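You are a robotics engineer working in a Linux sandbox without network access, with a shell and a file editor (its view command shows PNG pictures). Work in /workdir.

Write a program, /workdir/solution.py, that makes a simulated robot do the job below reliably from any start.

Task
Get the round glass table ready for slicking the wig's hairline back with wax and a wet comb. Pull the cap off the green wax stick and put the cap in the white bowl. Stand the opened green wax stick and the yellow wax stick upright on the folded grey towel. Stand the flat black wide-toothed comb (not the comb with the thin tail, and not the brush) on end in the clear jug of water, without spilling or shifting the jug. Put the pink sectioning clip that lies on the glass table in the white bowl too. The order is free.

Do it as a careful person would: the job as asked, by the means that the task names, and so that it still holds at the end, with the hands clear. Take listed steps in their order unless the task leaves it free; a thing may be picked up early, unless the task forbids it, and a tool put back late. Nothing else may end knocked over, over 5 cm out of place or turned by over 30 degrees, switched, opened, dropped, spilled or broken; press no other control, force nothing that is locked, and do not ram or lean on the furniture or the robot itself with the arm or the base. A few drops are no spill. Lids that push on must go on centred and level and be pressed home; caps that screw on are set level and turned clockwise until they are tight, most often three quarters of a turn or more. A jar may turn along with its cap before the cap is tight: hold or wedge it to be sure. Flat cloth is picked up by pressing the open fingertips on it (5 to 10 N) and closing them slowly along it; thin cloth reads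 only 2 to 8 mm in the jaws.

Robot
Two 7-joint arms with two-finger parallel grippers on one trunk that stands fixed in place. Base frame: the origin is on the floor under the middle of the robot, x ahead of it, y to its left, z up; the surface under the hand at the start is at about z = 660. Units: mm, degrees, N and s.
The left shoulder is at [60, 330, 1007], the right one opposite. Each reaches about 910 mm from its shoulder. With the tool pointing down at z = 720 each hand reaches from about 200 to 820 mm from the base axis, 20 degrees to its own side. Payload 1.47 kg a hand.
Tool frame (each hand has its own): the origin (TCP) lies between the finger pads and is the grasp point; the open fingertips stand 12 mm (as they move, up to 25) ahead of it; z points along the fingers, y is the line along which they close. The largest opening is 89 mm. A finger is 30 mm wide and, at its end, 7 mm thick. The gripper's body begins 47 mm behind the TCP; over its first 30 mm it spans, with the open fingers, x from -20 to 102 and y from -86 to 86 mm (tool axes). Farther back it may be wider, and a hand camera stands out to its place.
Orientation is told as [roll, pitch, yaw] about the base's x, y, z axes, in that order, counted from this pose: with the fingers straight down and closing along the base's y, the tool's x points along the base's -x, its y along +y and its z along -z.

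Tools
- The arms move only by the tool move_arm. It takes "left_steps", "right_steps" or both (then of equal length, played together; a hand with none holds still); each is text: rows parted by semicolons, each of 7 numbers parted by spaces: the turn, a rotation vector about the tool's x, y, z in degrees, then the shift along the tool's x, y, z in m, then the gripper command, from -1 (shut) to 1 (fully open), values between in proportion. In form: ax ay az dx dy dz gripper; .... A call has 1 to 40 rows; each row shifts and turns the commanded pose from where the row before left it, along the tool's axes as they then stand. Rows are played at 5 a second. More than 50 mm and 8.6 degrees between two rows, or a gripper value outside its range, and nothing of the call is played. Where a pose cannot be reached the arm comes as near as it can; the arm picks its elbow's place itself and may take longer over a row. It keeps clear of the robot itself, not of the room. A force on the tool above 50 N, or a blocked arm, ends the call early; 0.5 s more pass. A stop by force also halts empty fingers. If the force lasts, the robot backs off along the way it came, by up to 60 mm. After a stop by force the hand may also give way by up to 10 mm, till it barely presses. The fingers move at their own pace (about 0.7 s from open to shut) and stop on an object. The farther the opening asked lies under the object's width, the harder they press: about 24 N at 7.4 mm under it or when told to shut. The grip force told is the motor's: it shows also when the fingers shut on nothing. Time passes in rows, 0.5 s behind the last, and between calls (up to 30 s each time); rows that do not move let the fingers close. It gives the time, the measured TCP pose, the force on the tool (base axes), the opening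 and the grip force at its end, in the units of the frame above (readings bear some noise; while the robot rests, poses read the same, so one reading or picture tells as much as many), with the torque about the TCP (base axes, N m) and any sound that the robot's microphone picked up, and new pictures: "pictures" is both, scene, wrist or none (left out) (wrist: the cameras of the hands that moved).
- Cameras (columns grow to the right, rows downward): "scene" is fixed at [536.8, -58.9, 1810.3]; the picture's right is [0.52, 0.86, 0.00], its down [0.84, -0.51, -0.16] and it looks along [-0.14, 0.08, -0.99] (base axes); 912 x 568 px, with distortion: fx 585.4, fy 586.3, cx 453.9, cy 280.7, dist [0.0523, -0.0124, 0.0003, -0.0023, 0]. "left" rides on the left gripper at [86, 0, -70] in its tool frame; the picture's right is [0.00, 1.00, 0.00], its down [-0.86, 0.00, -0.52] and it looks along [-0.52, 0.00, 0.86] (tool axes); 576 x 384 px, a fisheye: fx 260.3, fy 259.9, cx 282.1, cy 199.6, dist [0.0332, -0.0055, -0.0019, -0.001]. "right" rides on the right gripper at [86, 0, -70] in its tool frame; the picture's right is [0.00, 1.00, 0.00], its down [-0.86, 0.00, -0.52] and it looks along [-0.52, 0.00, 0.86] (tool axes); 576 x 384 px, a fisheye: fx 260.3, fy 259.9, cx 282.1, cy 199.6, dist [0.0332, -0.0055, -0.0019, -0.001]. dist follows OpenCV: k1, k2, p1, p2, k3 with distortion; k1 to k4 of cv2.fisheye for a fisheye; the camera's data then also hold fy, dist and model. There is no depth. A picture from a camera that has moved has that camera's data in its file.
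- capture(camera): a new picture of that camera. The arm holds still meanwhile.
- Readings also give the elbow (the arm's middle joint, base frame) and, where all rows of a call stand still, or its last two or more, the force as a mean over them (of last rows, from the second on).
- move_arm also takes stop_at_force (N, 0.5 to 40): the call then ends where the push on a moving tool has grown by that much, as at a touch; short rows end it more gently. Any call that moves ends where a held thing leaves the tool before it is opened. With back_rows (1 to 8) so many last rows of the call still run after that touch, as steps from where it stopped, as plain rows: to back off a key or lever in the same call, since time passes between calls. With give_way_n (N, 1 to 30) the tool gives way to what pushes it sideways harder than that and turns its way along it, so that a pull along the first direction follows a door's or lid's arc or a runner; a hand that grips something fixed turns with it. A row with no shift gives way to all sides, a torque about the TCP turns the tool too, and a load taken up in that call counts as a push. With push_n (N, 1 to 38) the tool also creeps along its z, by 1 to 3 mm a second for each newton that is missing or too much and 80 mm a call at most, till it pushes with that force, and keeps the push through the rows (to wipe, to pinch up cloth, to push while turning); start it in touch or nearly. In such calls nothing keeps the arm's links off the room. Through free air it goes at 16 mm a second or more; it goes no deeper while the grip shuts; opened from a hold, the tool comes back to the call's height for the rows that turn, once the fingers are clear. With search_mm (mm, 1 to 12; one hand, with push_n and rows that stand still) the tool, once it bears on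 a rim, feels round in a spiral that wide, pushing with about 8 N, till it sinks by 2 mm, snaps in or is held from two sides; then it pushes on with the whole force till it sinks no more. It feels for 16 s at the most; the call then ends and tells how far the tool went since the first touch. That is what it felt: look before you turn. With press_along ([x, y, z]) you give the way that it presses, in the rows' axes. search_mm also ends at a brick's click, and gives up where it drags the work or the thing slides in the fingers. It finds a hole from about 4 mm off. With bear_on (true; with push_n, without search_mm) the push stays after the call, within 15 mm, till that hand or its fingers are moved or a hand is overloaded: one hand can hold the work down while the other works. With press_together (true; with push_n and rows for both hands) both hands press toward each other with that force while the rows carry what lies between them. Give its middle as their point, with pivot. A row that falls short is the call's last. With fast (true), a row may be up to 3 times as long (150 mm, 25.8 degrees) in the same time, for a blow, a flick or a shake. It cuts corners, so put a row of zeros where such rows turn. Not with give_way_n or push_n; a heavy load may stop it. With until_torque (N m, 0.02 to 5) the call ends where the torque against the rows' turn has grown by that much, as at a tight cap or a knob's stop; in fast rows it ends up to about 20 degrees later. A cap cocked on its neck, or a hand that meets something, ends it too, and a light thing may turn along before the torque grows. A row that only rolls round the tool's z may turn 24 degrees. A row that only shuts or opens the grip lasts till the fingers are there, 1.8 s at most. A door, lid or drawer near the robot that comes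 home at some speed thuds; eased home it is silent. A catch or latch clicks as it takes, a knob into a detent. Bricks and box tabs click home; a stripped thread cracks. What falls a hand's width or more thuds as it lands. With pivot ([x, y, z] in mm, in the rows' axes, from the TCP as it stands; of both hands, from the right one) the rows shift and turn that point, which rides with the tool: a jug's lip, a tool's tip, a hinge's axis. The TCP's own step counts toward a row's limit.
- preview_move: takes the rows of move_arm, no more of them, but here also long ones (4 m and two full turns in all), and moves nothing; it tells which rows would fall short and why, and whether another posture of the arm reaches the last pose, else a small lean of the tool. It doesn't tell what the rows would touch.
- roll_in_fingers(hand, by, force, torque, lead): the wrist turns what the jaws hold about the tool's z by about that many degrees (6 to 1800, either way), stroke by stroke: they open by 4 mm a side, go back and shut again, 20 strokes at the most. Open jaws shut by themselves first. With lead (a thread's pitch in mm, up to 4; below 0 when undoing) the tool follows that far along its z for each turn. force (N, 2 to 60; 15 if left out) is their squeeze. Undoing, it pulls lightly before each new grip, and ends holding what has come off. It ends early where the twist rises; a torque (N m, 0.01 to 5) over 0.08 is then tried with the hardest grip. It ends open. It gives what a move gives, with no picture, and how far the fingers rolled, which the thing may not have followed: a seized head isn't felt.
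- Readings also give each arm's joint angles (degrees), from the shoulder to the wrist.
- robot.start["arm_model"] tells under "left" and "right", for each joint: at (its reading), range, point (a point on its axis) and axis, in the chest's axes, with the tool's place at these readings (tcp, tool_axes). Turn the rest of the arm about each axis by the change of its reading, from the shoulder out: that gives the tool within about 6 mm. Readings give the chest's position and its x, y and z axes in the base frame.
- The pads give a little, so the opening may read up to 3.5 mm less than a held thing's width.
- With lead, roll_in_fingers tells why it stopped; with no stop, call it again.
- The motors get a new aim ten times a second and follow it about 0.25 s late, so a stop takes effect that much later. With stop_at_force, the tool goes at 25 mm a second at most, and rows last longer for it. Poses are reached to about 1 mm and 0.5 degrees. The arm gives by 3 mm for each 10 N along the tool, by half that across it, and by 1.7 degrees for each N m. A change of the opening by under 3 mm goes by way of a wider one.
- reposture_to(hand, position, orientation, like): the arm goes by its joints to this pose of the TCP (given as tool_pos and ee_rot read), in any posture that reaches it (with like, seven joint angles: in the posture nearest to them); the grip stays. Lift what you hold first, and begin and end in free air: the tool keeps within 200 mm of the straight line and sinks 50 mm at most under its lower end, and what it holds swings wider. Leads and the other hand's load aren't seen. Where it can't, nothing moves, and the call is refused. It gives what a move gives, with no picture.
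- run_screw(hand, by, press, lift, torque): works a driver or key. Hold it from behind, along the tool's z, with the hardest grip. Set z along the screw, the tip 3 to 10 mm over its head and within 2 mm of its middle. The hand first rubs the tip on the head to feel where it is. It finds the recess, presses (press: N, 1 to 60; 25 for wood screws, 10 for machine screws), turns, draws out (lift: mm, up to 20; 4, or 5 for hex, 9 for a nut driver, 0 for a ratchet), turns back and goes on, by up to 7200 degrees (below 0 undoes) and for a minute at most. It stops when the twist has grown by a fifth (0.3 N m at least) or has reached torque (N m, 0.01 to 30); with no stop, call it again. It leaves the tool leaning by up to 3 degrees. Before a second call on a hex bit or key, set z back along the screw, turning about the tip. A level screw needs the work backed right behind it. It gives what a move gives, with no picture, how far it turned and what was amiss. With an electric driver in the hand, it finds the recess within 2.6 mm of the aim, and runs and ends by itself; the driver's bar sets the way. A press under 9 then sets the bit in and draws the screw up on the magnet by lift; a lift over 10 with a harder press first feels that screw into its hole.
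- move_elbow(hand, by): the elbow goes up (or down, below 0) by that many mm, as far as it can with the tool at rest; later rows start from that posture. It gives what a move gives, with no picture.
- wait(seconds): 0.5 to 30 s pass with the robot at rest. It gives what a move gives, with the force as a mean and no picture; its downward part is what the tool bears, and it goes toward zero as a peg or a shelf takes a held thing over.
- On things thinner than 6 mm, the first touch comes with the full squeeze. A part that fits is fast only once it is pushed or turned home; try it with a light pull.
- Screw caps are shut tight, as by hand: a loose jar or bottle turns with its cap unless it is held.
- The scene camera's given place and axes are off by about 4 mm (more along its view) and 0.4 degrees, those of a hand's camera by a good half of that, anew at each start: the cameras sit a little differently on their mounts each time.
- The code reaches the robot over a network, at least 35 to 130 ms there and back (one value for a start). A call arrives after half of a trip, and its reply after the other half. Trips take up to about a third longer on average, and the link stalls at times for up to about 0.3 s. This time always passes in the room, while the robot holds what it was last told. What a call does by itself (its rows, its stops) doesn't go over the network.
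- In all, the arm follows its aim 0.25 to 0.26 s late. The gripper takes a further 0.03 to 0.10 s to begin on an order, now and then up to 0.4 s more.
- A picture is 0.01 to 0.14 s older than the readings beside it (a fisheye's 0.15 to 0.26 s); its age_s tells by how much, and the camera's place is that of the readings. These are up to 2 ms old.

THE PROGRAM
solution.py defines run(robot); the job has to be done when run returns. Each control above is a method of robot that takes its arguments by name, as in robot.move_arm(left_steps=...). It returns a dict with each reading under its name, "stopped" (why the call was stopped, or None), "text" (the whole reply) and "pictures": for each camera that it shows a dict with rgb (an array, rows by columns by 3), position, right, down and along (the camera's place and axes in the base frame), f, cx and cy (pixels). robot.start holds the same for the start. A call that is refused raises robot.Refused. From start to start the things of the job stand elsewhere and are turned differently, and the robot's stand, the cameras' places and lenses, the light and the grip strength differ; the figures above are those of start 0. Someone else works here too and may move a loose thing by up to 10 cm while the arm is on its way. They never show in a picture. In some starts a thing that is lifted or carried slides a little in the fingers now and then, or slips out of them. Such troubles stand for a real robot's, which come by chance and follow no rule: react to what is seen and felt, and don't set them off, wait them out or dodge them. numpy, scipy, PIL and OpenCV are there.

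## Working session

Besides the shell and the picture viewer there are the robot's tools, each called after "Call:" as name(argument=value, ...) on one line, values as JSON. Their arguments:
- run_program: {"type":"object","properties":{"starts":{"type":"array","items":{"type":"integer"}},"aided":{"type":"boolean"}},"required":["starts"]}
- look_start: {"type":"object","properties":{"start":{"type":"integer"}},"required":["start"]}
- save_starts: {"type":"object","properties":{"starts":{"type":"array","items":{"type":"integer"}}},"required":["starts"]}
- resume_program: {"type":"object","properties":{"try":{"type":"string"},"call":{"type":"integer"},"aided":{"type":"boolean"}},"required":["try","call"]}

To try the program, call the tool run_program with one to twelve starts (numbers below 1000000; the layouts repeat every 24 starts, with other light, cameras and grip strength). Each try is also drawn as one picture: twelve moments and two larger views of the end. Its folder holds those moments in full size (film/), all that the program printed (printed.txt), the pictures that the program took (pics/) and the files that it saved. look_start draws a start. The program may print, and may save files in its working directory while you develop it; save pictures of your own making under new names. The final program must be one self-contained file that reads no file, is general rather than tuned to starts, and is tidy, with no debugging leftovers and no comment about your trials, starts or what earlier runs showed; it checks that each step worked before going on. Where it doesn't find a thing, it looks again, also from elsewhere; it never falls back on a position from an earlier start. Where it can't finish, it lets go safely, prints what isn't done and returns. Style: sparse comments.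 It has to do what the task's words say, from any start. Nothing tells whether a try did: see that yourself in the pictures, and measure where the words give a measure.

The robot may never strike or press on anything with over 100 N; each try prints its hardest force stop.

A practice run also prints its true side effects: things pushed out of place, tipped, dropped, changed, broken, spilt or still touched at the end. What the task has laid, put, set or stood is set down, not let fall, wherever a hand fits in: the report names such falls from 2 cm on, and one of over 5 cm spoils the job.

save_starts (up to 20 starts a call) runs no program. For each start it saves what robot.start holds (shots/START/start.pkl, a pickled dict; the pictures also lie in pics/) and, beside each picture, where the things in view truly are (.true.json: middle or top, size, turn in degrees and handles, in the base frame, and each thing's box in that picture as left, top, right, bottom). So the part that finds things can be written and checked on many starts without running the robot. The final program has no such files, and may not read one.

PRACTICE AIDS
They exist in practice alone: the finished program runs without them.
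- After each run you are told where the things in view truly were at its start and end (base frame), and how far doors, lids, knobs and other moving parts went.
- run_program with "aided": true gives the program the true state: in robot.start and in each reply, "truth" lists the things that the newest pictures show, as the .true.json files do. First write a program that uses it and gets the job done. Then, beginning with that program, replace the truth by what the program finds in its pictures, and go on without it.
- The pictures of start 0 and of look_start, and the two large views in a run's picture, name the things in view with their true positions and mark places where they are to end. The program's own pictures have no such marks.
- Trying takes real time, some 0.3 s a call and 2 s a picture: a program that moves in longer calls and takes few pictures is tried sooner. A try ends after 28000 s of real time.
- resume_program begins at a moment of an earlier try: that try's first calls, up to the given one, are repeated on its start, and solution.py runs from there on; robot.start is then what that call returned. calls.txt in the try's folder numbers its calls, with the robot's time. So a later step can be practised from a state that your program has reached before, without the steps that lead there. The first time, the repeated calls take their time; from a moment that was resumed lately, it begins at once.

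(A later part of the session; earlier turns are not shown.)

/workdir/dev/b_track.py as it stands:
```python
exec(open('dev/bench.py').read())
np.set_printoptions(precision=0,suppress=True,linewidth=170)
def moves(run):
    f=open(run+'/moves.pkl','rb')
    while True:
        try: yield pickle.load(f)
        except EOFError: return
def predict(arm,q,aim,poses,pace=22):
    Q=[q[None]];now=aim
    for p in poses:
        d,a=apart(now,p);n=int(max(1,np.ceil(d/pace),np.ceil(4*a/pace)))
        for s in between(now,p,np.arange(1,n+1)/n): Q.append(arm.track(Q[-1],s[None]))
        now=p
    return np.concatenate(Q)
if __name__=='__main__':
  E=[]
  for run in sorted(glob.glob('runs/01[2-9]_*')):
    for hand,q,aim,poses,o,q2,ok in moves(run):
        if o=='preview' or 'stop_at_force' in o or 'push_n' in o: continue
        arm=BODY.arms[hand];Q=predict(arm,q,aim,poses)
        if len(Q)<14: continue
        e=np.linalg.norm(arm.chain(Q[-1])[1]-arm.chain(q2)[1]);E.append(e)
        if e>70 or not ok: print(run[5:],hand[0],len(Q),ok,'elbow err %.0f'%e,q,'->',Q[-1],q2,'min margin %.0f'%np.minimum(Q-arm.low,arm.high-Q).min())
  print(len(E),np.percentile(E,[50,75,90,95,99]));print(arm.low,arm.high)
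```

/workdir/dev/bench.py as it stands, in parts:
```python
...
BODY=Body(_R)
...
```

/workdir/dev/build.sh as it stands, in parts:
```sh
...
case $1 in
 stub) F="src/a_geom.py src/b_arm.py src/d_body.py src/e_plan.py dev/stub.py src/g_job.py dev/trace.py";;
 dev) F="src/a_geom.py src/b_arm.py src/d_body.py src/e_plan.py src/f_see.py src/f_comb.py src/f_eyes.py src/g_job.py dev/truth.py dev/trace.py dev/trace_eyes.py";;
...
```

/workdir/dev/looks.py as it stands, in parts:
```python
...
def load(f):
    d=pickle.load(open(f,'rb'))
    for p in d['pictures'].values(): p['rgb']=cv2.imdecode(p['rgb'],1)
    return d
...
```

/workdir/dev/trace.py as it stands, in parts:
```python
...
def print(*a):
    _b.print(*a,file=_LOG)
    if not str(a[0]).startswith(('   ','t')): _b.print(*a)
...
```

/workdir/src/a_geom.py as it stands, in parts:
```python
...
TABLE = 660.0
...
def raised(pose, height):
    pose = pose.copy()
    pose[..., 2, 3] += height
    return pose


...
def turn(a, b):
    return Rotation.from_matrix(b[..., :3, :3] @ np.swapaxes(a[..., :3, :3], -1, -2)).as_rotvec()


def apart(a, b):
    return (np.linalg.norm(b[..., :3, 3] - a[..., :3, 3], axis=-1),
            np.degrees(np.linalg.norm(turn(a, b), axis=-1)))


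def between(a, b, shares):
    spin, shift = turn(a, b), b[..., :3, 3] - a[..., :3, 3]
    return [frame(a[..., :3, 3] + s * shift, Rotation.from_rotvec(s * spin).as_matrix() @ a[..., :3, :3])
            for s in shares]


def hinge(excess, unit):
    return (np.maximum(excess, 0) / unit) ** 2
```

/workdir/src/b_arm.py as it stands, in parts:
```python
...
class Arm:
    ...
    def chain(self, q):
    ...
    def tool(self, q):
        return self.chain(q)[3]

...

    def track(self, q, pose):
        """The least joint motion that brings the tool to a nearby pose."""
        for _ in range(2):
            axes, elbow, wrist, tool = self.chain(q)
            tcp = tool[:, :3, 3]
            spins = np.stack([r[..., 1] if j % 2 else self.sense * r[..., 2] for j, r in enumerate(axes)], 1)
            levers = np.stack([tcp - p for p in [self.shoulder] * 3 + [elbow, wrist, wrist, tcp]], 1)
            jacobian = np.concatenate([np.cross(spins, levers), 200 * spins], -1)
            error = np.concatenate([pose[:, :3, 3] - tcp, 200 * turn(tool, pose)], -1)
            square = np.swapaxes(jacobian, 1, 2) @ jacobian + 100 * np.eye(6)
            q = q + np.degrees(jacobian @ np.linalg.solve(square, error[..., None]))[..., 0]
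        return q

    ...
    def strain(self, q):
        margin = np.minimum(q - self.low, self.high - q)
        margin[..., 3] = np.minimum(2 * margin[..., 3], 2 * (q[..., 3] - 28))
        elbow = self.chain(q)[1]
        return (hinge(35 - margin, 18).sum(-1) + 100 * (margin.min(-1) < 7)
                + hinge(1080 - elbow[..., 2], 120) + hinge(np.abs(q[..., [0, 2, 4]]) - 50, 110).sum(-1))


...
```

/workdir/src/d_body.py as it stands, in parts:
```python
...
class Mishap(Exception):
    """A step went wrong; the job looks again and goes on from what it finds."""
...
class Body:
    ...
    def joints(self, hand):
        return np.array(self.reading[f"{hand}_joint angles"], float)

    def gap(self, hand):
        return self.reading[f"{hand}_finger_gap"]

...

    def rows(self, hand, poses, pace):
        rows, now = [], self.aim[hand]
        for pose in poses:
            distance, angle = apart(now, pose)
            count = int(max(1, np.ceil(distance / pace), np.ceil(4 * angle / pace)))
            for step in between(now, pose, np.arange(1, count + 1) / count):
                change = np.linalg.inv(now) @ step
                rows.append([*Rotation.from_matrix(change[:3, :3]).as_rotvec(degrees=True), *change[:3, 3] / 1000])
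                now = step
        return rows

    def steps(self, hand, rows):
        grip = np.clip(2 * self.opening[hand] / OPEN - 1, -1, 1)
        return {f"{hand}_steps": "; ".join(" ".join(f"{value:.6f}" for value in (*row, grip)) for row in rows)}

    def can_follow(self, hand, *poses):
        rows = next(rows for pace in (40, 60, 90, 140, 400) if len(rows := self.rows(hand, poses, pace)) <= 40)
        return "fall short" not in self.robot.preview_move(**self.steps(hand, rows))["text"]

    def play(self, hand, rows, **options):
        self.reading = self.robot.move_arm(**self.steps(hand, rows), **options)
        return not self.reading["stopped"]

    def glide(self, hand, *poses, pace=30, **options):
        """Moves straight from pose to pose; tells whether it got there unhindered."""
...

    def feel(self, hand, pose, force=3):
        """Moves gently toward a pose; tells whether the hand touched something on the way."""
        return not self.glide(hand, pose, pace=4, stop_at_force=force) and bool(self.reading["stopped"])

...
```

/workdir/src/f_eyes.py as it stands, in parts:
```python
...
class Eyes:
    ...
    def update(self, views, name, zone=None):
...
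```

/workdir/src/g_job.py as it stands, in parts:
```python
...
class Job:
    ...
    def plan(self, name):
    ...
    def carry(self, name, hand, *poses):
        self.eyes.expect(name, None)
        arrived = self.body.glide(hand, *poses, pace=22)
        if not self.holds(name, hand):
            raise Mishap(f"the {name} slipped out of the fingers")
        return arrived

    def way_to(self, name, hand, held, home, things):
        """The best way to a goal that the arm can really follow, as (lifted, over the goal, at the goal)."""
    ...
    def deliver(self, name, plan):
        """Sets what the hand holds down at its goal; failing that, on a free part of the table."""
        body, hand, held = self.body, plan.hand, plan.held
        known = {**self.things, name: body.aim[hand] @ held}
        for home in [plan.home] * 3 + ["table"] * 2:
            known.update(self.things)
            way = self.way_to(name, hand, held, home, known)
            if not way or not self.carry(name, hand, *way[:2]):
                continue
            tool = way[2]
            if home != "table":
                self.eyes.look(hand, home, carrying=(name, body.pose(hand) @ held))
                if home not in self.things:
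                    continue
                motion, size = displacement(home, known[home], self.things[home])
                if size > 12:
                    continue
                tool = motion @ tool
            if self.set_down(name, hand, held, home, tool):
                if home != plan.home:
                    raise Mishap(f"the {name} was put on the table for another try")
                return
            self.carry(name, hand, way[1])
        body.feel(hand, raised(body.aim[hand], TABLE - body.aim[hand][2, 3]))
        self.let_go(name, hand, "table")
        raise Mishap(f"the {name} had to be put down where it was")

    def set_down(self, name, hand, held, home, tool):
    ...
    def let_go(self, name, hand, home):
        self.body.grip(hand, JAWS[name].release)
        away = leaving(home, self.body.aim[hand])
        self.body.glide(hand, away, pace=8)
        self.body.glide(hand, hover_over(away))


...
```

```bash
cd /workdir && cat > dev/b_q6.py <<'E'
exec(open('dev/b_track.py').read().split("if __name__")[0])
for run in sorted(glob.glob('runs/01[2-9]_*')):
    for hand,q,aim,poses,o,q2,ok in moves(run):
        if o=='preview' or 'stop_at_force' in o or 'push_n' in o: continue
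        arm=BODY.arms[hand];Q=predict(arm,q,aim,poses)
        if len(Q)<14: continue
        e=np.linalg.norm(arm.chain(Q[-1])[1]-arm.chain(q2)[1]); d=apart(arm.tool(q2),poses[-1])
        if e>15 or Q[:,3].max()>150: print(run[5:],hand[0],len(Q),ok,'elbow err %.0f'%e,'short %.0f %.0f'%d,'q4max %.0f'%Q[:,3].max(),'q6 %.0f..%.0f'%(Q[:,5].min(),Q[:,5].max()),'|q2|min %.0f'%np.abs(Q[:,1]).min(),q,'->',Q[-1],q2)
E
python dev/b_q6.py; grep -n "" runs/016_start75/calls.txt | sed -n '105,135p' | cut -c1-160; grep -v '^      ' runs/012_start51/log.txt | tail -22
```

```text
012_start49 r 14 True elbow err 3 short 1 0 q4max 153 q6 33..68 |q2|min 44 [  62.  -66. -129.  150.   10.   33. -138.] -> [  20.  -45.  -84.  152.   23.   68. -123.] [  20.  -45.  -84.  153.   23.   68. -123.]
012_start49 r 35 True elbow err 10 short 2 0 q4max 167 q6 30..74 |q2|min 2 [ 26.  24. -36. 150.  15.  30. -35.] -> [  65.  -57.  -58.  167.  -31.   74. -120.] [  63.  -55.  -57.  167.  -29.   74. -122.]
012_start51 r 27 True elbow err 3 short 1 0 q4max 155 q6 29..69 |q2|min 1 [ 37.  60. -27.  77.  35.  60.  17.] -> [  41.  -10.  -20.  155.   53.   34. -114.] [  39.  -10.  -18.  155.   53.   34. -114.]
012_start51 l 45 False elbow err 223 short 504 179 q4max 158 q6 -68..48 |q2|min 41 [-74.  41.  66. 158. 101. -28. -27.] -> [ -54.   65.   80.  102.   36.   48. -109.] [-104.   49.  105.  153.  132.  -54.  -50.]
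012_start51 l 45 True elbow err 9 short 2 0 q4max 155 q6 -61..52 |q2|min 29 [-56.  29.  52. 155. 122. -15. 137.] -> [-51.  60.  73. 102.  44.  52.  64.] [-52.  62.  75. 102.  42.  51.  65.]
012_start52 r 39 False elbow err 32 short 180 83 q4max 147 q6 -32..58 |q2|min 22 [ 26.  61. -29.  79.  34.  49. 120.] -> [ 78.  22. -48. 146. -42. -32.  39.] [ 63.  23. -39. 136.  -6.  -2.  78.]
012_start53 l 42 True elbow err 1 short 4 0 q4max 167 q6 19..82 |q2|min 0 [ 11.  13.  -6. 162. -49.  22. -14.] -> [ 19.  39. -18.  70. -33.  20.  51.] [ 20.  39. -20.  70. -32.  19.  51.]
012_start54 l 17 True elbow err 2 short 1 0 q4max 161 q6 45..47 |q2|min 1 [ 28.  23. -11. 114.  49.  46.  72.] -> [ 37. -15.  -3. 161.  15.  45.  37.] [ 39. -15.  -4. 161.  14.  45.  38.]
013_start56 r 20 True elbow err 2 short 2 0 q4max 153 q6 19..38 |q2|min 0 [  21.   16.  -21.  143.   51.   27. -120.] -> [ 23.  -2.   9. 145. -19.  25.  49.] [ 20.  -2.  13. 145. -18.  25.  49.]
013_start56 r 25 True elbow err 5 short 2 0 q4max 168 q6 35..79 |q2|min 24 [ 29.  48. -42. 116.  70.  35.  97.] -> [ 158.   59. -116.  168.   28.   79.  120.] [ 157.   60. -115.  168.   29.   79.  119.]
013_start56 r 44 True elbow err 2 short 1 0 q4max 159 q6 6..109 |q2|min 1 [ 40.  19.   8. 156. -28.   6.  37.] -> [-14.  31. -20. 109. 113.  96.  43.] [-15.  30. -20. 110. 113.  96.  42.]
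013_start57 r 36 True elbow err 7 short 2 0 q4max 152 q6 -10..45 |q2|min 5 [ 21.  57. -21.  86.  38.  36. 128.] -> [ 68.   5. -60. 152. -50. -10.  45.] [ 75.   6. -68. 153. -48. -12.  44.]
013_start58 l 39 True elbow err 3 short 4 1 q4max 162 q6 4..53 |q2|min 1 [-16.  19.  17. 155.  62.   4.  56.] -> [  13.   46.   32.   68. -104.   41.   95.] [  12.   45.   32.   70. -105.   41.   96.]
014_start59 r 38 False elbow err 244 short 456 139 q4max 96 q6 34..72 |q2|min 31 [ 54.  53.  22.  93. -42.  34.  63.] -> [-5. 61. 50. 66. 55. 65. 70.] [ 49.  37.  30.  96. -33.  46.  56.]
014_start60 r 14 True elbow err 1 short 1 0 q4max 155 q6 2..26 |q2|min 56 [ -71.   87.   62.  141.   31.    2. -142.] -> [-103.   56.   96.  155.   38.   26. -117.] [-103.   56.   96.  155.   38.   26. -117.]
014_start62 l 36 True elbow err 8 short 1 0 q4max 164 q6 -2..112 |q2|min 0 [  33.   20.   28.  157.   59.   -2. -113.] -> [   9.   49.  -27.   88.  124.  112. -127.] [   7.   48.  -24.   88.  122.  111. -128.]
015_start66 l 32 True elbow err 3 short 4 0 q4max 152 q6 20..62 |q2|min 0 [ 46.  19.   0. 150. -13.  20. -14.] -> [ 42.  49.  -4.  63. -75.  62. 106.] [ 42.  50.  -6.  63. -74.  62. 106.]
015_start67 l 39 True elbow err 8 short 2 0 q4max 163 q6 2..80 |q2|min 0 [ 53.  17.  -3. 160.  19.   2. -18.] -> [ 44.  54. -38.  75. -89.  60. -49.] [ 42.  53. -34.  76. -92.  61. -49.]
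016_start68 l 42 True elbow err 6 short 3 0 q4max 171 q6 26..93 |q2|min 1 [-30.  14.  22. 166.  59.  26.   7.] -> [-12.  39.  37.  67. -63.  45.  57.] [-11.  37.  34.  68. -60.  43.  57.]
016_start70 r 14 True elbow err 2 short 2 0 q4max 160 q6 -67..-57 |q2|min 24 [-28.  74.  31. 132. -42. -62. -40.] -> [-51.  24.  46. 160. -50. -57. -10.] [-52.  24.  46. 160. -51. -57.  -9.]
016_start71 l 44 True elbow err 1 short 1 0 q4max 159 q6 16..107 |q2|min 0 [ 62.  16. -10. 158.  -8.  16. -22.] -> [ 36.  35.   3.  70. -66. 107. 113.] [ 35.  35.   4.  70. -66. 107. 113.]
016_start72 l 15 False elbow err 149 short 166 39 q4max 163 q6 -34..53 |q2|min 8 [ 37.  55.  23.  88. -27.  43.  24.] -> [ 63.   8. -20. 163. -24. -34.   9.] [ 31.  37.  27. 101. -24.  42.  22.]
016_start72 l 36 False elbow err 212 short 391 88 q4max 137 q6 -25..54 |q2|min 0 [  8.  33. -19. 126.  37.  33.  27.] -> [ 21.  41.  16.  96. -18. -25.   2.] [ 28.  -1. -16. 137.   9.  22.  40.]
016_start73 r 14 True elbow err 2 short 2 0 q4max 153 q6 32..67 |q2|min 44 [  62.  -66. -129.  150.   11.   32. -138.] -> [  20.  -45.  -83.  153.   23.   67. -123.] [  20.  -45.  -83.  153.   23.   67. -122.]
016_start73 r 21 True elbow err 3 short 2 0 q4max 169 q6 10..73 |q2|min 2 [ -34.   18.    2.  154.   63.   10. -132.] -> [-20. -29.  27. 165.  29.  73.  14.] [-21. -29.  27. 165.  29.  74.  14.]
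016_start74 r 33 False elbow err 69 short 523 106 q4max 121 q6 -25..64 |q2|min 14 [ 39.  45.  33. 110. -42.  47.  -8.] -> [ 43.  42. -19.  93. -14. -25.  24.] [ 33.  31.  41. 112. -32.  57. -16.]
016_start75 r 27 True elbow err 1 short 1 0 q4max 155 q6 29..68 |q2|min 0 [ 38.  60. -28.  78.  35.  60.  16.] -> [  40.   -9.  -19.  155.   54.   34. -116.] [  38.   -9.  -18.  155.   54.   34. -116.]
016_start75 l 45 False elbow err 222 short 86 34 q4max 158 q6 -68..48 |q2|min 40 [-73.  40.  66. 158. 102. -27. -28.] -> [ -54.   65.   80.  102.   36.   48. -110.] [ -52.  118.  126.  115.  102.  -52. -175.]
016_start77 r 21 False elbow err 76 short 215 40 q4max 98 q6 40..78 |q2|min 31 [ 25.  66.   4.  64.  -1.  40. -14.] -> [34. 31.  4. 98. 17. 78. 31.] [29. 45.  3. 79.  2. 58.  1.]
016_start77 l 42 False elbow err 256 short 644 100 q4max 159 q6 9..84 |q2|min 0 [ 38.  16.  -9. 157. -23.  25. -16.] -> [ 22.  39. -22.  74.  19.   9.  -5.] [ 38. -13.  -6. 158. -16.  52. -24.]
016_start78 l 17 True elbow err 3 short 4 0 q4max 161 q6 44..47 |q2|min 0 [ 27.  22. -11. 115.  50.  45.  71.] -> [ 36. -14.  -3. 161.  15.  44.  36.] [ 38. -13.  -5. 160.  14.  44.  37.]
016_start78 l 35 True elbow err 28 short 2 0 q4max 171 q6 -92..-41 |q2|min 39 [  39.   50.  -65.  170.  -61.  -50. -116.] -> [ 19.  55. -52.  82. -56. -64.  72.] [ 14.  50. -41.  84. -61. -59.  66.]
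016_start79 l 40 True elbow err 3 short 2 0 q4max 150 q6 20..86 |q2|min 0 [ 58.  20.  -7. 148. -14.  20. -29.] -> [ 47.  44.  -0.  63. -70.  86. 107.] [ 47.  45.  -1.  63. -70.  85. 107.]
105:105 181.7 s capture
106:106 185.8 s move_arm
107:107 187.5 s reposture_to
108:108 190.0 s reposture_to
109:109 190.1 s preview_move
110:110 192.1 s move_arm
111:111 192.2 s capture
112:112 194.5 s move_arm
113:113 194.6 s capture
114:114 196.5 s move_arm
115:115 196.6 s capture
116:116 197.9 s move_arm
117:117 199.9 s move_arm
118:118 201.3 s move_arm
119:119 202.5 s move_arm
120:120 203.9 s move_arm
121:121 204.3 s preview_move
122:122 210.5 s move_arm
123:123 210.7 s capture
124:124 210.8 s capture
125:125 211.0 s capture
126:126 212.6 s move_arm
127:127 217.5 s move_arm
128:128 219.1 s move_arm
129:129 221.9 s move_arm
130:130 223.9 s move_arm
131:131 225.7 s reposture_to
132:132 227.4 s reposture_to
133:133 229.0 s move_arm
134:134 229.1 s capture
135:135 229.3 s capture
   look18 right clip - t197 cpu36 shift [ 7. -2.  0.]
   t202 r [ 633. -120.  686.] gap 41.8 touch 
   look19 right bowl clip t211 cpu36 shift [ 7. -2.  0.]
   t218 r [ 372. -134.  745.] gap 12.1 touch 
   look20 survey t228 cpu37 shift [ 7. -2.  0.]
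t228 STEP comb left cost 8.7 jug
   look21 left comb - t242 cpu41 shift [ 7. -2.  0.]
   look22 left comb - t245 cpu41 shift [ 7. -2.  0.]
   look23 left comb - t247 cpu41 shift [ 7. -2.  0.]
   t252 l [270. 368. 685.] gap 49.9 touch 
   t257 l [269. 372. 826.] gap 0.0 stopped in row 8 (left hand): the held thing left the tool; the commanded pose is now the measured one 
Looking again: the comb slipped out of the fingers.
   look24 survey t268 cpu42 shift [ 7. -2.  0.]
t268 STEP comb left cost 10.5 jug
   look25 left comb - t287 cpu50 shift [ 7. -2.  0.]
   look26 left comb - t289 cpu51 shift [ 7. -2.  0.]
   look27 left comb - t291 cpu51 shift [ 7. -2.  0.]
   t296 l [269. 351. 685.] gap 49.5 touch 
   look28 left jug comb t309 cpu52 shift [ 7. -2.  0.]
   t320 l [628.  87. 798.] gap 22.0 touch 
   look29 survey t334 cpu52 shift [ 7. -2.  0.]
Done.
```

```bash
cd /workdir && sed -n '136,165p' runs/016_start75/calls.txt | tr '\n' ';'; cat > dev/b_75.py <<'E'
exec(open('dev/b_track.py').read().split("if __name__")[0])
for hand,q,aim,poses,o,q2,ok in moves('runs/016_start75'):
    if o=='preview' or 'stop_at_force' in o or 'push_n' in o or ok: continue
    arm=BODY.arms[hand];Q=predict(arm,q,aim,poses)
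    if len(Q)<40: continue
    for i in range(0,len(Q),2): print(i,Q[i],arm.chain(Q[i])[1],arm.tool(Q[i])[:3,3],'%.1f'%arm.strain(Q[i]))
    pickle.dump((aim,poses),open('/tmp/p75.pkl','wb'))
E
python dev/b_75.py
```

```text
136 229.5 s capture;137 235.3 s move_arm;138 237.6 s reposture_to;139 239.6 s reposture_to;140 241.3 s reposture_to;141 243.0 s reposture_to;142 243.1 s preview_move;143 244.3 s move_arm;144 244.3 s capture;145 246.8 s move_arm;146 246.8 s capture;147 248.8 s move_arm;148 248.9 s capture;149 250.4 s move_arm;150 252.3 s move_arm;151 253.7 s move_arm;152 254.9 s move_arm;153 256.4 s move_arm;154 256.7 s preview_move;155 264.9 s move_arm;156 265.7 s move_arm;157 269.6 s move_arm;158 271.1 s move_arm;159 272.8 s move_arm;160 274.0 s move_arm;161 275.4 s move_arm;162 277.1 s move_arm;163 279.2 s reposture_to;164 281.0 s reposture_to;165 283.1 s reposture_to;0 [-73.  40.  66. 158. 102. -27. -28.] [ 167.  513. 1215.] [271. 366. 688.] 0.3
2 [-85.  41.  79. 156. 116. -35. -41.] [ 130.  526. 1220.] [272. 366. 730.] 0.5
4 [-94.  44.  92. 155. 125. -43. -47.] [  97.  534. 1220.] [272. 366. 772.] 0.8
6 [-101.   46.  102.  153.  132.  -50.  -51.] [  71.  540. 1217.] [272. 366. 814.] 1.0
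8 [-105.   49.  111.  150.  137.  -58.  -53.] [  52.  544. 1214.] [272. 366. 856.] 1.2
10 [-108.   51.  118.  147.  142.  -65.  -54.] [  40.  546. 1211.] [272. 366. 898.] 1.4
12 [-108.   52.  123.  145.  143.  -66.  -56.] [  36.  547. 1209.] [282. 357. 923.] 1.6
14 [-107.   54.  128.  146.  140.  -63.  -58.] [  36.  551. 1205.] [304. 341. 930.] 1.4
16 [-106.   56.  131.  148.  136.  -58.  -61.] [  36.  555. 1200.] [326. 324. 937.] 1.4
18 [-105.   58.  133.  149.  131.  -54.  -63.] [  36.  560. 1194.] [347. 307. 944.] 1.4
20 [-105.   59.  134.  151.  126.  -49.  -67.] [  37.  566. 1188.] [369. 290. 952.] 1.3
22 [-104.   61.  134.  153.  120.  -43.  -70.] [  39.  571. 1181.] [390. 274. 959.] 1.2
24 [-103.   62.  132.  154.  113.  -37.  -74.] [  42.  576. 1174.] [412. 257. 966.] 1.1
26 [-102.   63.  129.  155.  106.  -30.  -78.] [  47.  580. 1168.] [434. 240. 973.] 1.0
28 [-101.   64.  125.  155.   98.  -23.  -82.] [  55.  584. 1162.] [455. 223. 981.] 0.9
30 [-98.  65. 119. 153.  90. -15. -88.] [  69.  588. 1156.] [477. 207. 988.] 0.7
32 [-96.  62. 113. 150.  84.  -5. -94.] [  83.  583. 1162.] [498. 190. 995.] 0.6
34 [-92.  60. 107. 146.  75.   5. -97.] [ 102.  578. 1166.] [ 520.  173. 1002.] 0.5
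36 [ -86.   60.  100.  141.   67.   13. -100.] [ 130.  574. 1163.] [ 542.  156. 1010.] 0.3
38 [ -79.   60.   94.  134.   59.   22. -103.] [ 160.  567. 1157.] [ 563.  140. 1017.] 0.2
40 [ -71.   61.   88.  125.   51.   30. -106.] [ 193.  556. 1148.] [ 585.  123. 1024.] 0.2
42 [ -63.   63.   83.  115.   43.   39. -108.] [ 227.  540. 1136.] [ 606.  106. 1032.] 0.1
44 [ -54.   65.   80.  102.   36.   48. -110.] [ 261.  518. 1121.] [ 628.   89. 1039.] 0.1
```

```bash
cd /workdir && python - <<'E'
import pickle,numpy as np
aim,poses=pickle.load(open('/tmp/p75.pkl','rb'))
src=''.join(open(f).read()+'\n' for f in ['src/a_geom.py','src/b_arm.py','src/d_body.py'])
am=pickle.load(open('shots/0/start.pkl','rb'))['arm_model']
src+=f'''
def run(robot):
    np.set_printoptions(precision=0,suppress=True,linewidth=170)
    robot.start.setdefault("arm_model",{am!r})
    b=Body(robot);h="left";b.opening[h]=0
    b.aim[h]=np.array({aim.tolist()});poses=[np.array(p) for p in {[p.tolist() for p in poses]}]
    rows=b.rows(h,poses,22)
    print(robot.preview_move(**b.steps(h,rows[:40]))["text"])
    print(robot.preview_move(**b.steps(h,b.rows(h,poses,40)))["text"])
    for i in range(0,36,4):
        b.play(h,rows[i:i+4]);print(i+4,b.joints(h),np.round(b.reading["left_elbow"]),b.gap(h))
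        if b.gap(h)<5: break
'''
open('solution.py','w').write(src)
E
```

```text
(no output)
```

Call:
resume_program(try="016_start75", call=154)

```text
start 75: the program ran to its end; ended at 265 s after 11 calls; force stops 0; side effects: wide comb is still touched; picture: runs/017_start75/film.png
truly, at the start (base frame, mm): green hair wax stick middle [510.0, -100.0, 718.0], turned 90.0 degrees; tint bowl middle [390.0, -154.0, 689.0], turned -12.0 degrees; folded hand towel middle [428.0, 162.0, 687.0], turned -96.0 degrees; yellow hair wax stick middle [727.0, -177.0, 718.0], turned 68.0 degrees; wide-tooth comb middle [278.0, 299.0, 663.0], turned -92.0 degrees; water jug middle [625.0, 31.0, 717.0], turned 21.0 degrees; sectioning clip middle [606.0, -109.0, 665.0], turned -17.0 degrees; wax stick cap middle [510.0, -100.0, 766.0], turned 90.0 degrees; foam mousse pump middle [351.0, 450.0, 821.0], slid to -0.0 (shut 0.0, open 13.0); green wax stick twist base middle [510.0, -100.0, 666.0], turned to -0.0 degrees (shut 0.0, open 540.0); yellow stick wax middle [727.0, -177.0, 760.0], slid to 8.0 (shut 0.0, open 8.0); pink clip jaw middle [605.0, -109.0, 672.0], turned to -0.0 degrees (shut 0.0, open 28.0); foam mousse bottle middle [350.0, 450.0, 733.0], turned 90.0 degrees
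truly, at the end (base frame, mm): green hair wax stick middle [439.0, 216.0, 774.0], turned 164.0 degrees; tint bowl middle [390.0, -154.0, 689.0], turned -12.0 degrees; folded hand towel middle [428.0, 162.0, 687.0], turned -96.0 degrees; yellow hair wax stick middle [426.0, 105.0, 774.0], turned 141.0 degrees; wide-tooth comb middle [517.0, 112.0, 958.0], turned -149.0 degrees; water jug middle [625.0, 31.0, 717.0], turned 21.0 degrees; sectioning clip middle [375.0, -143.0, 696.0], turned 90.0 degrees; yellow stick wax middle [426.0, 105.0, 815.0], slid to 8.0 (shut 0.0, open 8.0); green wax stick twist base middle [439.0, 216.0, 721.0], turned to 2.1 degrees (shut 0.0, open 540.0); yellow wax stick twist base middle [426.0, 105.0, 721.0], turned to 540.0 degrees (shut 0.0, open 540.0); foam mousse pump middle [351.0, 450.0, 821.0], slid to -0.0 (shut 0.0, open 13.0); foam mousse bottle middle [350.0, 450.0, 733.0], turned 90.0 degrees
truly, parts that move: foam mousse pump slides from 0 (shut) to 13 (open) mm: -0 at the start, -0 to -0 on the way, -0 at the end; green wax stick twist base turns from 0 (shut) to 540 (open) degrees: -0 at the start, -0 to 2.1 on the way, 2.1 at the end; yellow stick wax slides from 0 (shut) to 8 (open) mm: 8 at the start, 8 to 8 on the way, 8 at the end; pink clip jaw turns from 0 (shut) to 28 (open) degrees: -0 at the start, -0 to -0 on the way, -0 at the end; yellow wax stick twist base turns from 0 (shut) to 540 (open) degrees: 540 at the start, 540 to 540 on the way, 540 at the end
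left hand would fall short: row 39, 40 (row 39: joint 2, 7 at its end (1 is at the shoulder); short by 12.0 mm and 5.0 degrees; another posture of the arm reaches the last pose)
every row is in reach
4 [-94.  44.  92. 154. 125. -44. -48.] [  99.  535. 1217.] 25.0
8 [-104.   50.  110.  150.  137.  -59.  -53.] [  51.  549. 1210.] 25.0
12 [-107.   53.  123.  145.  142.  -67.  -55.] [  41.  547. 1209.] 25.0
16 [-105.   57.  131.  148.  135.  -60.  -59.] [  38.  559. 1197.] 25.0
20 [-104.   60.  134.  151.  125.  -50.  -66.] [  40.  567. 1185.] 25.0
24 [-102.   63.  131.  153.  113.  -38.  -74.] [  47.  579. 1167.] 25.0
28 [-99.  66. 124. 154.  98. -25. -84.] [  63.  592. 1151.] 25.0
32 [ -88.   75.  112.  145.   96.  -19. -112.] [ 121.  604. 1102.] 25.0
36 [ -67.  103.  114.  124.  108.  -37. -161.] [218. 581. 964.] 25.0
```

```bash
cd /workdir && cat > dev/b_sing.py <<'E'
exec(open('dev/b_track.py').read().split("if __name__")[0])
def sv(arm,q):
    axes, elbow, wrist, tool = arm.chain(q)
    tcp = tool[:, :3, 3]
    spins = np.stack([r[..., 1] if j % 2 else arm.sense * r[..., 2] for j, r in enumerate(axes)], 1)
    levers = np.stack([tcp - p for p in [arm.shoulder] * 3 + [elbow, wrist, wrist, tcp]], 1)
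    J = np.concatenate([np.cross(spins, levers), 200 * spins], -1)
    return np.linalg.svd(J,compute_uv=False)[:,-1]
out=[]
for run in sorted(glob.glob('runs/01[2-6]_*')):
    for hand,q,aim,poses,o,q2,ok in moves(run):
        if 'stop_at_force' in o or 'push_n' in o: continue
        arm=BODY.arms[hand];Q=predict(arm,q,aim,poses)
        if len(Q)<8: continue
        s=sv(arm,Q);k=s.argmin()
        e=np.linalg.norm(arm.chain(Q[-1])[1]-arm.chain(q2)[1]) if q2 is not None else -1
        out.append((s.min(),run[5:],hand[0],len(Q),ok,round(e),Q[k]))
out.sort(key=lambda r:r[0])
for r in out[:30]: print('%.0f'%r[0],*r[1:])
print(len(out),np.percentile([r[0] for r in out],[5,10,25,50]))
print([('%.0f'%r[0],r[1]) for r in out if r[5]==-1])
E
python dev/b_sing.py
```

```text
4 016_start75 l 45 False 222 [-97.  64. 116. 152.  87. -11. -92.]
5 012_start51 l 45 False 223 [-97.  65. 116. 152.  87. -12. -91.]
8 013_start55 l 9 True 10 [ -2.   1.  49. 153.  46.  -5. -41.]
8 013_start57 r 36 True 7 [ 68.   5. -60. 152. -50. -10.  45.]
12 013_start55 l 33 True 7 [ 16.  16.  31. 143.  59. -10. -53.]
13 016_start72 l 15 False 149 [ 46.  10.  -2. 150. -39. -14.  27.]
13 016_start75 r 21 True 7 [ 24.  13.  12. 141.  49.  -6. -46.]
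15 016_start72 l 36 False 212 [ 32.  10.  -5. 132.  14.  -5.  20.]
18 012_start51 l 30 True 3 [ 64.  14. -14. 137.  51.   0. 136.]
19 014_start59 l 16 True 2 [ 63.  14. -13. 137.  48.  -0. 139.]
19 012_start53 l 44 False -1 [ 42.  11.  -7. 142.  30.  -0. 166.]
19 016_start77 l 44 False -1 [ 41.  11.  -6. 141.  31.  -0. 165.]
20 014_start62 l 36 True 8 [  33.   20.   28.  157.   59.   -2. -113.]
20 013_start55 l 9 True 2 [  51.   58.    8.   37.  -14.   78. -130.]
20 016_start72 l 33 True 8 [ 34.  19. -11. 119. -38.  -9.  63.]
20 016_start75 l 30 True 2 [ 65.  14. -15. 136.  51.   1. 136.]
22 012_start51 l 45 True 9 [-105.   50.  120.  151.  106.   -1.   81.]
22 013_start58 l 39 True 3 [-16.  19.  17. 155.  62.   4.  56.]
24 012_start50 r 33 True 7 [ 27.  24.   5. 112. -38.  -8.  16.]
24 012_start52 r 8 True 8 [116.   8. -92. 141. -23.  11.  90.]
24 016_start74 r 33 False 69 [ 28.  24.   4. 112. -36.  -8.  16.]
24 014_start62 l 14 False -1 [ 38.  15.  25. 158.  44.   2. -97.]
25 016_start69 l 14 False -1 [ 20.  10.  38. 163.  31.   4. -85.]
25 015_start63 l 21 True 2 [ 50.  15.   6. 134.  27.   1. -31.]
27 016_start75 r 10 True 2 [  -6.   83.   14.   40.   34.  111. -136.]
27 016_start70 r 39 True 1 [  47.   35.  -34.   90.  -44.  -14. -106.]
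27 013_start55 l 33 True 1 [ 24.  13.  19. 135.  50.   6. 113.]
27 016_start79 l 35 True 1 [ 24.  14.  19. 134.  48.   6. 116.]
27 016_start79 l 9 True 4 [  49.   55.    9.   43.  -16.   76. -130.]
28 014_start60 r 8 True 3 [ 75.  53. -44.  83. -58.  -6.  94.]
485 [27. 34. 48. 63.]
[('19', '012_start53'), ('19', '016_start77'), ('24', '014_start62'), ('25', '016_start69'), ('33', '014_start62'), ('63', '016_start69'), ('65', '016_start69')]
```

```bash
cd /workdir && python - <<'E'
import re
def sub(f,a,b,n=1):
    s=open(f).read();assert s.count(a)>=1,(f,a);open(f,'w').write(s.replace(a,b) if n==0 else s.replace(a,b,n))
sub('src/b_arm.py','''    def track(self, q, pose):
        """The least joint motion that brings the tool to a nearby pose."""
        for _ in range(2):
            axes, elbow, wrist, tool = self.chain(q)
            tcp = tool[:, :3, 3]
            spins = np.stack([r[..., 1] if j % 2 else self.sense * r[..., 2] for j, r in enumerate(axes)], 1)
            levers = np.stack([tcp - p for p in [self.shoulder] * 3 + [elbow, wrist, wrist, tcp]], 1)
            jacobian = np.concatenate([np.cross(spins, levers), 200 * spins], -1)
            error = np.concatenate([pose[:, :3, 3] - tcp, 200 * turn(tool, pose)], -1)
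''','''    def elbow(self, q):
        return self.chain(q)[1]

    def jacobian(self, q):
        axes, elbow, wrist, tool = self.chain(q)
        tcp = tool[:, :3, 3]
        spins = np.stack([r[..., 1] if j % 2 else self.sense * r[..., 2] for j, r in enumerate(axes)], 1)
        levers = np.stack([tcp - p for p in [self.shoulder] * 3 + [elbow, wrist, wrist, tcp]], 1)
        return np.concatenate([np.cross(spins, levers), 200 * spins], -1), tool

    def track(self, q, pose):
        """The least joint motion that brings the tool to a nearby pose."""
        for _ in range(2):
            jacobian, tool = self.jacobian(q)
            error = np.concatenate([pose[:, :3, 3] - tool[:, :3, 3], 200 * turn(tool, pose)], -1)
''')
sub('src/b_arm.py','''        margin = np.minimum(q - self.low, self.high - q)
        margin[..., 3] = np.minimum(2 * margin[..., 3], 2 * (q[..., 3] - 28))
        elbow = self.chain(q)[1]
        return (hinge(35 - margin, 18).sum(-1) + 100 * (margin.min(-1) < 7)
                + hinge(1080 - elbow[..., 2], 120) + hinge(np.abs(q[..., [0, 2, 4]]) - 50, 110).sum(-1))
''','''        """The cost of postures near a joint's end or a singularity, with a low elbow or much twisted."""
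        margin = np.minimum(q - self.low, self.high - q)
        margin[:, 3] = np.minimum(2 * margin[:, 3], 2 * (q[:, 3] - 28))
        jacobian, _ = self.jacobian(q)
        agility = np.sqrt(np.abs(np.linalg.eigvalsh(np.swapaxes(jacobian, 1, 2) @ jacobian)[:, 0]))
        return (hinge(35 - margin, 18).sum(-1) + 100 * (margin.min(-1) < 7) + hinge(28 - agility, 7)
                + hinge(1080 - self.elbow(q)[:, 2], 120) + hinge(np.abs(q[:, [0, 2, 4]]) - 50, 110).sum(-1))
''')
sub('src/d_body.py','''    def rows(self, hand, poses, pace):
        rows, now = [], self.aim[hand]
        for pose in poses:
            distance, angle = apart(now, pose)
            count = int(max(1, np.ceil(distance / pace), np.ceil(4 * angle / pace)))
            for step in between(now, pose, np.arange(1, count + 1) / count):
                change = np.linalg.inv(now) @ step
                rows.append([*Rotation.from_matrix(change[:3, :3]).as_rotvec(degrees=True), *change[:3, 3] / 1000])
                now = step
        return rows
''','''    def path(self, hand, poses, pace):
        """The aim after each row, from the present one on."""
        path = [self.aim[hand]]
        for pose in poses:
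            distance, angle = apart(path[-1], pose)
            count = int(max(1, np.ceil(max(distance, 4 * angle) / pace - 0.01)))
            path += between(path[-1], pose, np.arange(1, count + 1) / count)
        return np.array(path)

    def rows(self, hand, poses, pace):
        path = self.path(hand, poses, pace)
        changes = np.linalg.inv(path[:-1]) @ path[1:]
        return np.c_[Rotation.from_matrix(changes[:, :3, :3]).as_rotvec(degrees=True), changes[:, :3, 3] / 1000].tolist()
''')
sub('src/d_body.py','''        rows = next(rows for pace in (40, 60, 90, 140, 400) if len(rows := self.rows(hand, poses, pace)) <= 40)
        return "fall short" not in self.robot.preview_move(**self.steps(hand, rows))["text"]
''','''        """Previews the first rows as they will be played, and the whole way in longer ones."""
        first = self.rows(hand, poses, CARRYING_PACE)[:40]
        whole = next(rows for pace in (40, 60, 90, 140, 400) if len(rows := self.rows(hand, poses, pace)) <= 40)
        return not any("fall short" in self.robot.preview_move(**self.steps(hand, rows))["text"] for rows in (first, whole))
''')
sub('src/d_body.py','''    def feel(self''','''    def follow(self, hand, *poses):
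        """Glides in short stretches, for as long as the elbow goes where it was foreseen to."""
        arm, path = self.arms[hand], self.path(hand, poses, CARRYING_PACE)
        for stretch in np.array_split(path[1:], len(path) // 9 + 1):
            foreseen = self.joints(hand)[None]
            for pose in stretch:
                foreseen = arm.track(foreseen, pose[None])
            if not self.glide(hand, *stretch):
                return False
            if np.linalg.norm(arm.elbow(foreseen) - arm.elbow(self.joints(hand))) > 35:
                return False
        return True

    def feel(self''')
sub('src/d_body.py','''STILL = ''','''CARRYING_PACE = 22
STILL = ''')
sub('src/g_job.py','''self.body.glide(hand, *poses, pace=22)
        if not self.holds''','''self.body.follow(hand, *poses)
        if not self.holds''')
sub('src/g_job.py','''        """Sets what the hand holds down at its goal; failing that, on a free part of the table."""
        body, hand, held = self.body, plan.hand, plan.held
        known = {**self.things, name: body.aim[hand] @ held}
        for home in [plan.home] * 3 + ["table"] * 2:
            known.update(self.things)
            way = self.way_to(name, hand, held, home, known)
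            if not way or not self.carry(name, hand, *way[:2]):
                continue
''','''        """Sets what the hand holds down at its goal; failing that, on a free part of the table or where it was."""
        body, hand, held = self.body, plan.hand, plan.held
        known, trail = {**self.things, name: body.aim[hand] @ held}, [raised(body.aim[hand], 20)]
        for home in [plan.home] * 4 + ["table"] * 2:
            known.update(self.things)
            way = self.way_to(name, hand, held, home, known)
            if not way:
                continue
            arrived = self.carry(name, hand, *way[:2])
            trail += [way[0], body.aim[hand]]
            if not arrived:
                continue
''')
sub('src/g_job.py','''        body.feel(hand, raised(body.aim[hand], TABLE - body.aim[hand][2, 3]))
        self.let_go(name, hand, "table")
        raise Mishap(f"the {name} had to be put down where it was")
''','''        body.glide(hand, *trail[::-1], pace=CARRYING_PACE)
        body.feel(hand, raised(body.aim[hand], TABLE - body.aim[hand][2, 3]))
        self.let_go(name, hand, "table")
        raise Mishap(f"the {name} had to be put back")
''')
E
grep -n "strain(" src/*.py dev/*.py | cut -c1-150; cat dev/b_plan.py; cat dev/b_err.py
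```

```text
src/b_arm.py:102:    def strain(self, q):
src/b_arm.py:203:            strain = np.maximum(strain, arm.strain(q) + 100 * (short > 4)
src/b_arm.py:218:    cost = arm.strain(q) + crowding(room.clearance(arm.balls(q, gap), touching))
dev/b_75.py:6:    for i in range(0,len(Q),2): print(i,Q[i],arm.chain(Q[i])[1],arm.tool(Q[i])[:3,3],'%.1f'%arm.strain(Q[i]))
exec(open('dev/bench.py').read())
def state(run,l=None):
    run='runs/'+run;K={};fl={}
    for f,t in tags(run):
        d=pickle.load(open(f,'rb'));K.update(true_things(d['truth'].values()))
        if l and l in f: break
    d=load(f);views_of(load(run+'/look00.pkl'),fl);vs=views_of(d,fl);BODY.reading=d
    return K,vs
if __name__=='__main__':
  for run,n in [('014_start61','green'),('014_start62','yellow')]:
    K,vs=state(run);K[n]=search(vs,n,K,ANYWHERE).pose
    for flip in (0,1):
        if flip: K[n]=K[n]@frame((0,0,101),ry(180))
        print(run,K[n][:3,3].round(),'top heading %.0f'%heading_of(K[n][:,2]))
        for hand,arm in BODY.arms.items():
            room=BODY.room(without(K,n),hand,HOME);o=grasps(n,K[n]);cost,index,q,hover=starts(arm,room,o,OPEN)
            print(' ',hand,{int(i):int(cost[index==i].min()) for i in set(index)})
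        print('  plan',plan_transfer(BODY,n,'towel',K).cost,plan_transfer(BODY,n,'table',K).cost)
exec(open('dev/bench.py').read())
R=[]
for run in sorted(glob.glob('runs/01[2-6]_*')):
    S=[f for f,t in tags(run) if t=='survey'];fl={};views_of(load(S[0]),fl)
    d=load(S[2]);K=true_things(d['truth'].values())
    for v in views_of(d,fl,HANDS):
        for n in ('jug','bowl','towel','yellow','clip'):
            if n in K and (n!='clip' or K[n][2,3]<665) and upright(K[n]):
                s=refit([v],n,K[n])
                if s.quality>.55 and s.seen>.6:
                    ray=K[n][:3,3]-v.position;D=np.linalg.norm(ray);R.append((('jug','bowl','towel','yellow','clip').index(n),D,-ray[2]/D,np.hypot(*(s.pose-K[n])[:2,3]),s.error))
R=np.array(R)
for k,n in enumerate(('jug','bowl','towel','yellow','clip')):
    for lo,hi in ((0,500),(500,650),(650,800),(800,2000)):
        a=R[(R[:,0]==k)&(R[:,1]>lo)&(R[:,1]<=hi)]
        if len(a): print(n,lo,len(a),'sin %.2f'%a[:,2].mean(),'err',np.percentile(a[:,3],[50,90,100]).round(),'claimed %.1f'%a[:,4].mean())
```

```bash
cd /workdir && grep -n -A3 "jug comb" runs/016_start73/log.txt | cut -c1-170; grep -h -A1 " jug comb\| bowl c[al]\| towel [gy]" runs/01[2-6]_*/log.txt | grep -- "-> at" | cut -c1-170
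```

```text
137:   look30 right jug comb t326 cpu73 shift [ 5. 12.  0.]
138-      jug: jug q0.76 s1.00 v0.6 e7.1 -> at [ 673. -396.  660.] ERR 24
139:   look31 right jug comb t329 cpu74 shift [ 5. 12.  0.]
140-      jug: jug q0.74 s1.00 v0.6 e7.2 -> kept ERR 24
141-   t333 r [ 681. -413.  946.] gap 24.5 touch 
142:   look32 right jug comb t337 cpu75 shift [ 5. 12.  0.]
143-      jug: jug q0.76 s1.00 v0.6 e7.1 -> at [ 673. -392.  660.] ERR 20
144-   t342 r [ 683. -405.  946.] gap 24.5 touch 
145-   t358 r [391.  69. 688.] gap 23.2 touch 
--
183:   look41 right jug comb t433 cpu91 shift [ 5. 12.  0.]
184-      jug: jug q0.75 s1.00 v0.6 e7.2 -> at [ 673. -396.  660.] ERR 24
185:   look42 right jug comb t436 cpu92 shift [ 5. 12.  0.]
186-      jug: jug q0.76 s1.00 v0.6 e7.1 -> at [ 673. -396.  660.] ERR 24
187-   t441 r [ 680. -412.  951.] gap 25.1 touch 
188:   look43 right jug comb t444 cpu92 shift [ 5. 12.  0.]
189-      jug: jug q0.75 s1.00 v0.6 e7.2 -> kept ERR 24
190-   t449 r [ 683. -409.  950.] gap 25.1 touch 
191-   t464 r [389. 102. 688.] gap 25.1 touch 
--
211:   look48 right jug comb t512 cpu99 shift [ 5. 12.  0.]
212-      jug: jug q0.75 s1.00 v0.6 e7.2 -> at [ 673. -398.  660.] ERR 27
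213:   look49 right jug comb t515 cpu99 shift [ 5. 12.  0.]
214-      jug: jug q0.76 s1.00 v0.6 e7.1 -> at [ 672. -396.  660.] ERR 24
215-   t520 r [ 682. -411.  949.] gap 25.2 touch 
216:   look50 right jug comb t523 cpu100 shift [ 5. 12.  0.]
217-      jug: jug q0.77 s1.00 v0.6 e7.0 -> at [ 673. -396.  660.] ERR 24
218-   t528 r [ 682. -410.  949.] gap 25.2 touch 
219-   t544 r [387. 102. 688.] gap 24.5 touch 
--
239:   look55 right jug comb t589 cpu105 shift [ 5. 12.  0.]
240-      jug: jug q0.65 s1.00 v0.7 e6.0 -> kept ERR 4
241-   t601 r [ 644. -420.  822.] gap 24.4 touch 
242-   look56 survey t612 cpu106 shift [ 5. 12.  0.]
      bowl: bowl q0.90 s0.88 v0.8 e3.2 -> at [ 247. -240.  660.] ERR 5
      towel: towel q0.79 s0.86 v1.3 e5.0 -> at [ 558. -117.  660.] ERR 3
      bowl: bowl q0.77 s0.90 v1.2 e3.0 -> at [ 397. -120.  660.] ERR 5
      jug: jug q0.86 s1.00 v0.8 e5.3 -> at [719.  68. 660.] ERR 12
      bowl: bowl q0.80 s0.89 v1.3 e3.6 -> at [ 392. -155.  660.] ERR 2
      bowl: bowl q0.51 s0.92 v0.1 e6.5 -> at [426.  -2. 660.] ERR 16
      bowl: bowl q0.80 s0.97 v1.0 e3.7 -> at [416.  12. 660.] ERR 2
      bowl: bowl q0.83 s0.92 v1.3 e3.5 -> at [416.  12. 660.] ERR 2
      jug: jug q0.90 s1.00 v0.9 e5.6 -> at [794. -18. 660.] ERR 4
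      bowl: bowl q0.81 s0.93 v1.1 e3.0 -> at [415.  39. 660.] ERR 5
      towel: towel q0.86 s0.85 v1.6 e6.0 -> at [513. 325. 660.] ERR 6
      bowl: bowl q0.72 s0.92 v0.8 e4.4 -> at [254. 152. 660.] ERR 4
      towel: towel q0.84 s0.92 v1.5 e6.6 -> at [517. 252. 660.] ERR 8
      towel: towel q0.77 s0.55 v0.8 e6.2 -> at [513. 240. 660.] ERR 9
      towel: towel q0.78 s0.62 v0.9 e5.8 -> at [514. 242. 660.] ERR 8
      jug: jug q0.89 s1.00 v1.2 e5.0 -> at [763. 276. 660.] ERR 4
      bowl: bowl q0.71 s0.93 v0.7 e4.5 -> at [ 326. -129.  660.] ERR 3
      jug: jug q0.91 s1.00 v0.9 e5.3 -> at [672. -19. 660.] ERR 8
      bowl: bowl q0.91 s0.92 v0.8 e3.0 -> at [ 229. -298.  660.] ERR 4
      towel: towel q0.77 s0.86 v1.3 e4.8 -> at [ 485. -127.  660.] ERR 3
      jug: jug q0.80 s1.00 v1.3 e6.6 -> at [ 726. -397.  660.] ERR 2
      bowl: bowl q0.83 s0.92 v1.4 e3.5 -> at [ 470. -182.  660.] ERR 4
      bowl: bowl q0.91 s0.91 v1.2 e3.0 -> at [319. -25. 660.] ERR 4
      jug: jug q0.89 s1.00 v0.9 e5.4 -> at [776. -57. 660.] ERR 3
      bowl: bowl q0.80 s0.91 v1.1 e3.4 -> at [ 386. -120.  660.] ERR 6
      jug: jug q0.91 s1.00 v0.9 e4.8 -> at [623. 193. 660.] ERR 5
      bowl: bowl q0.76 s0.91 v1.1 e3.6 -> at [364. -35. 660.] ERR 4
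      bowl: bowl q0.85 s0.92 v1.5 e3.0 -> at [364. -78. 660.] ERR 2
      bowl: bowl q0.81 s0.90 v1.2 e3.5 -> at [402. -71. 660.] ERR 2
      towel: towel q0.83 s0.83 v1.5 e5.5 -> at [709. 135. 660.] ERR 11
      towel: towel q0.80 s0.83 v1.2 e6.0 -> at [695. 127. 660.] ERR 8
      towel: towel q0.81 s0.81 v1.2 e5.5 -> at [696. 126. 660.] ERR 7
      bowl: bowl q0.80 s0.89 v1.0 e4.7 -> at [ 430. -128.  660.] ERR 1
      jug: jug q0.90 s1.00 v0.9 e5.4 -> at [750. -22. 660.] ERR 5
      towel: towel q0.86 s0.72 v1.5 e5.3 -> at [505. 199. 660.] ERR 4
      bowl: bowl q0.76 s0.92 v1.0 e4.5 -> at [370. -92. 660.] ERR 6
      towel: towel q0.83 s0.92 v1.7 e5.2 -> at [427. 148. 660.] ERR 4
      bowl: bowl q0.70 s0.91 v0.8 e4.6 -> at [429. -38. 660.] ERR 2
      bowl: bowl q0.87 s0.89 v1.5 e3.0 -> at [427.  24. 660.] ERR 5
      bowl: bowl q0.80 s0.93 v1.1 e3.1 -> at [338. -66. 660.] ERR 4
      towel: towel q0.85 s0.74 v1.5 e4.7 -> at [404. 226. 660.] ERR 2
      towel: towel q0.78 s0.92 v1.4 e5.2 -> at [718. 131. 660.] ERR 3
      bowl: bowl q0.88 s0.78 v1.0 e3.8 -> at [ 241. -243.  660.] ERR 2
      towel: towel q0.79 s0.87 v1.4 e5.2 -> at [ 562. -116.  660.] ERR 2
      jug: jug q0.76 s1.00 v0.6 e7.1 -> at [ 673. -396.  660.] ERR 24
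      jug: jug q0.76 s1.00 v0.6 e7.1 -> at [ 673. -392.  660.] ERR 20
      jug: jug q0.75 s1.00 v0.6 e7.2 -> at [ 673. -396.  660.] ERR 24
      jug: jug q0.76 s1.00 v0.6 e7.1 -> at [ 673. -396.  660.] ERR 24
      jug: jug q0.75 s1.00 v0.6 e7.2 -> at [ 673. -398.  660.] ERR 27
      jug: jug q0.76 s1.00 v0.6 e7.1 -> at [ 672. -396.  660.] ERR 24
      jug: jug q0.77 s1.00 v0.6 e7.0 -> at [ 673. -396.  660.] ERR 24
      bowl: bowl q0.83 s0.90 v1.2 e3.0 -> at [ 400. -115.  660.] ERR 6
      bowl: bowl q0.73 s0.90 v1.0 e4.5 -> at [ 393. -156.  660.] ERR 4
      towel: towel q0.85 s0.73 v1.5 e5.9 -> at [432. 163. 660.] ERR 5
      bowl: bowl q0.84 s0.93 v1.0 e3.1 -> at [419.  15. 660.] ERR 4
      bowl: bowl q0.82 s0.88 v1.2 e3.4 -> at [410.  39. 660.] ERR 5
      towel: towel q0.77 s0.55 v0.9 e6.1 -> at [510. 326. 660.] ERR 8
      bowl: bowl q0.70 s0.87 v0.7 e4.2 -> at [254. 153. 660.] ERR 4
      towel: towel q0.77 s0.55 v0.8 e5.9 -> at [514. 238. 660.] ERR 9
      towel: towel q0.77 s0.62 v0.8 e5.5 -> at [513. 236. 660.] ERR 12
      bowl: bowl q0.75 s0.93 v0.7 e4.4 -> at [ 326. -132.  660.] ERR 6
```

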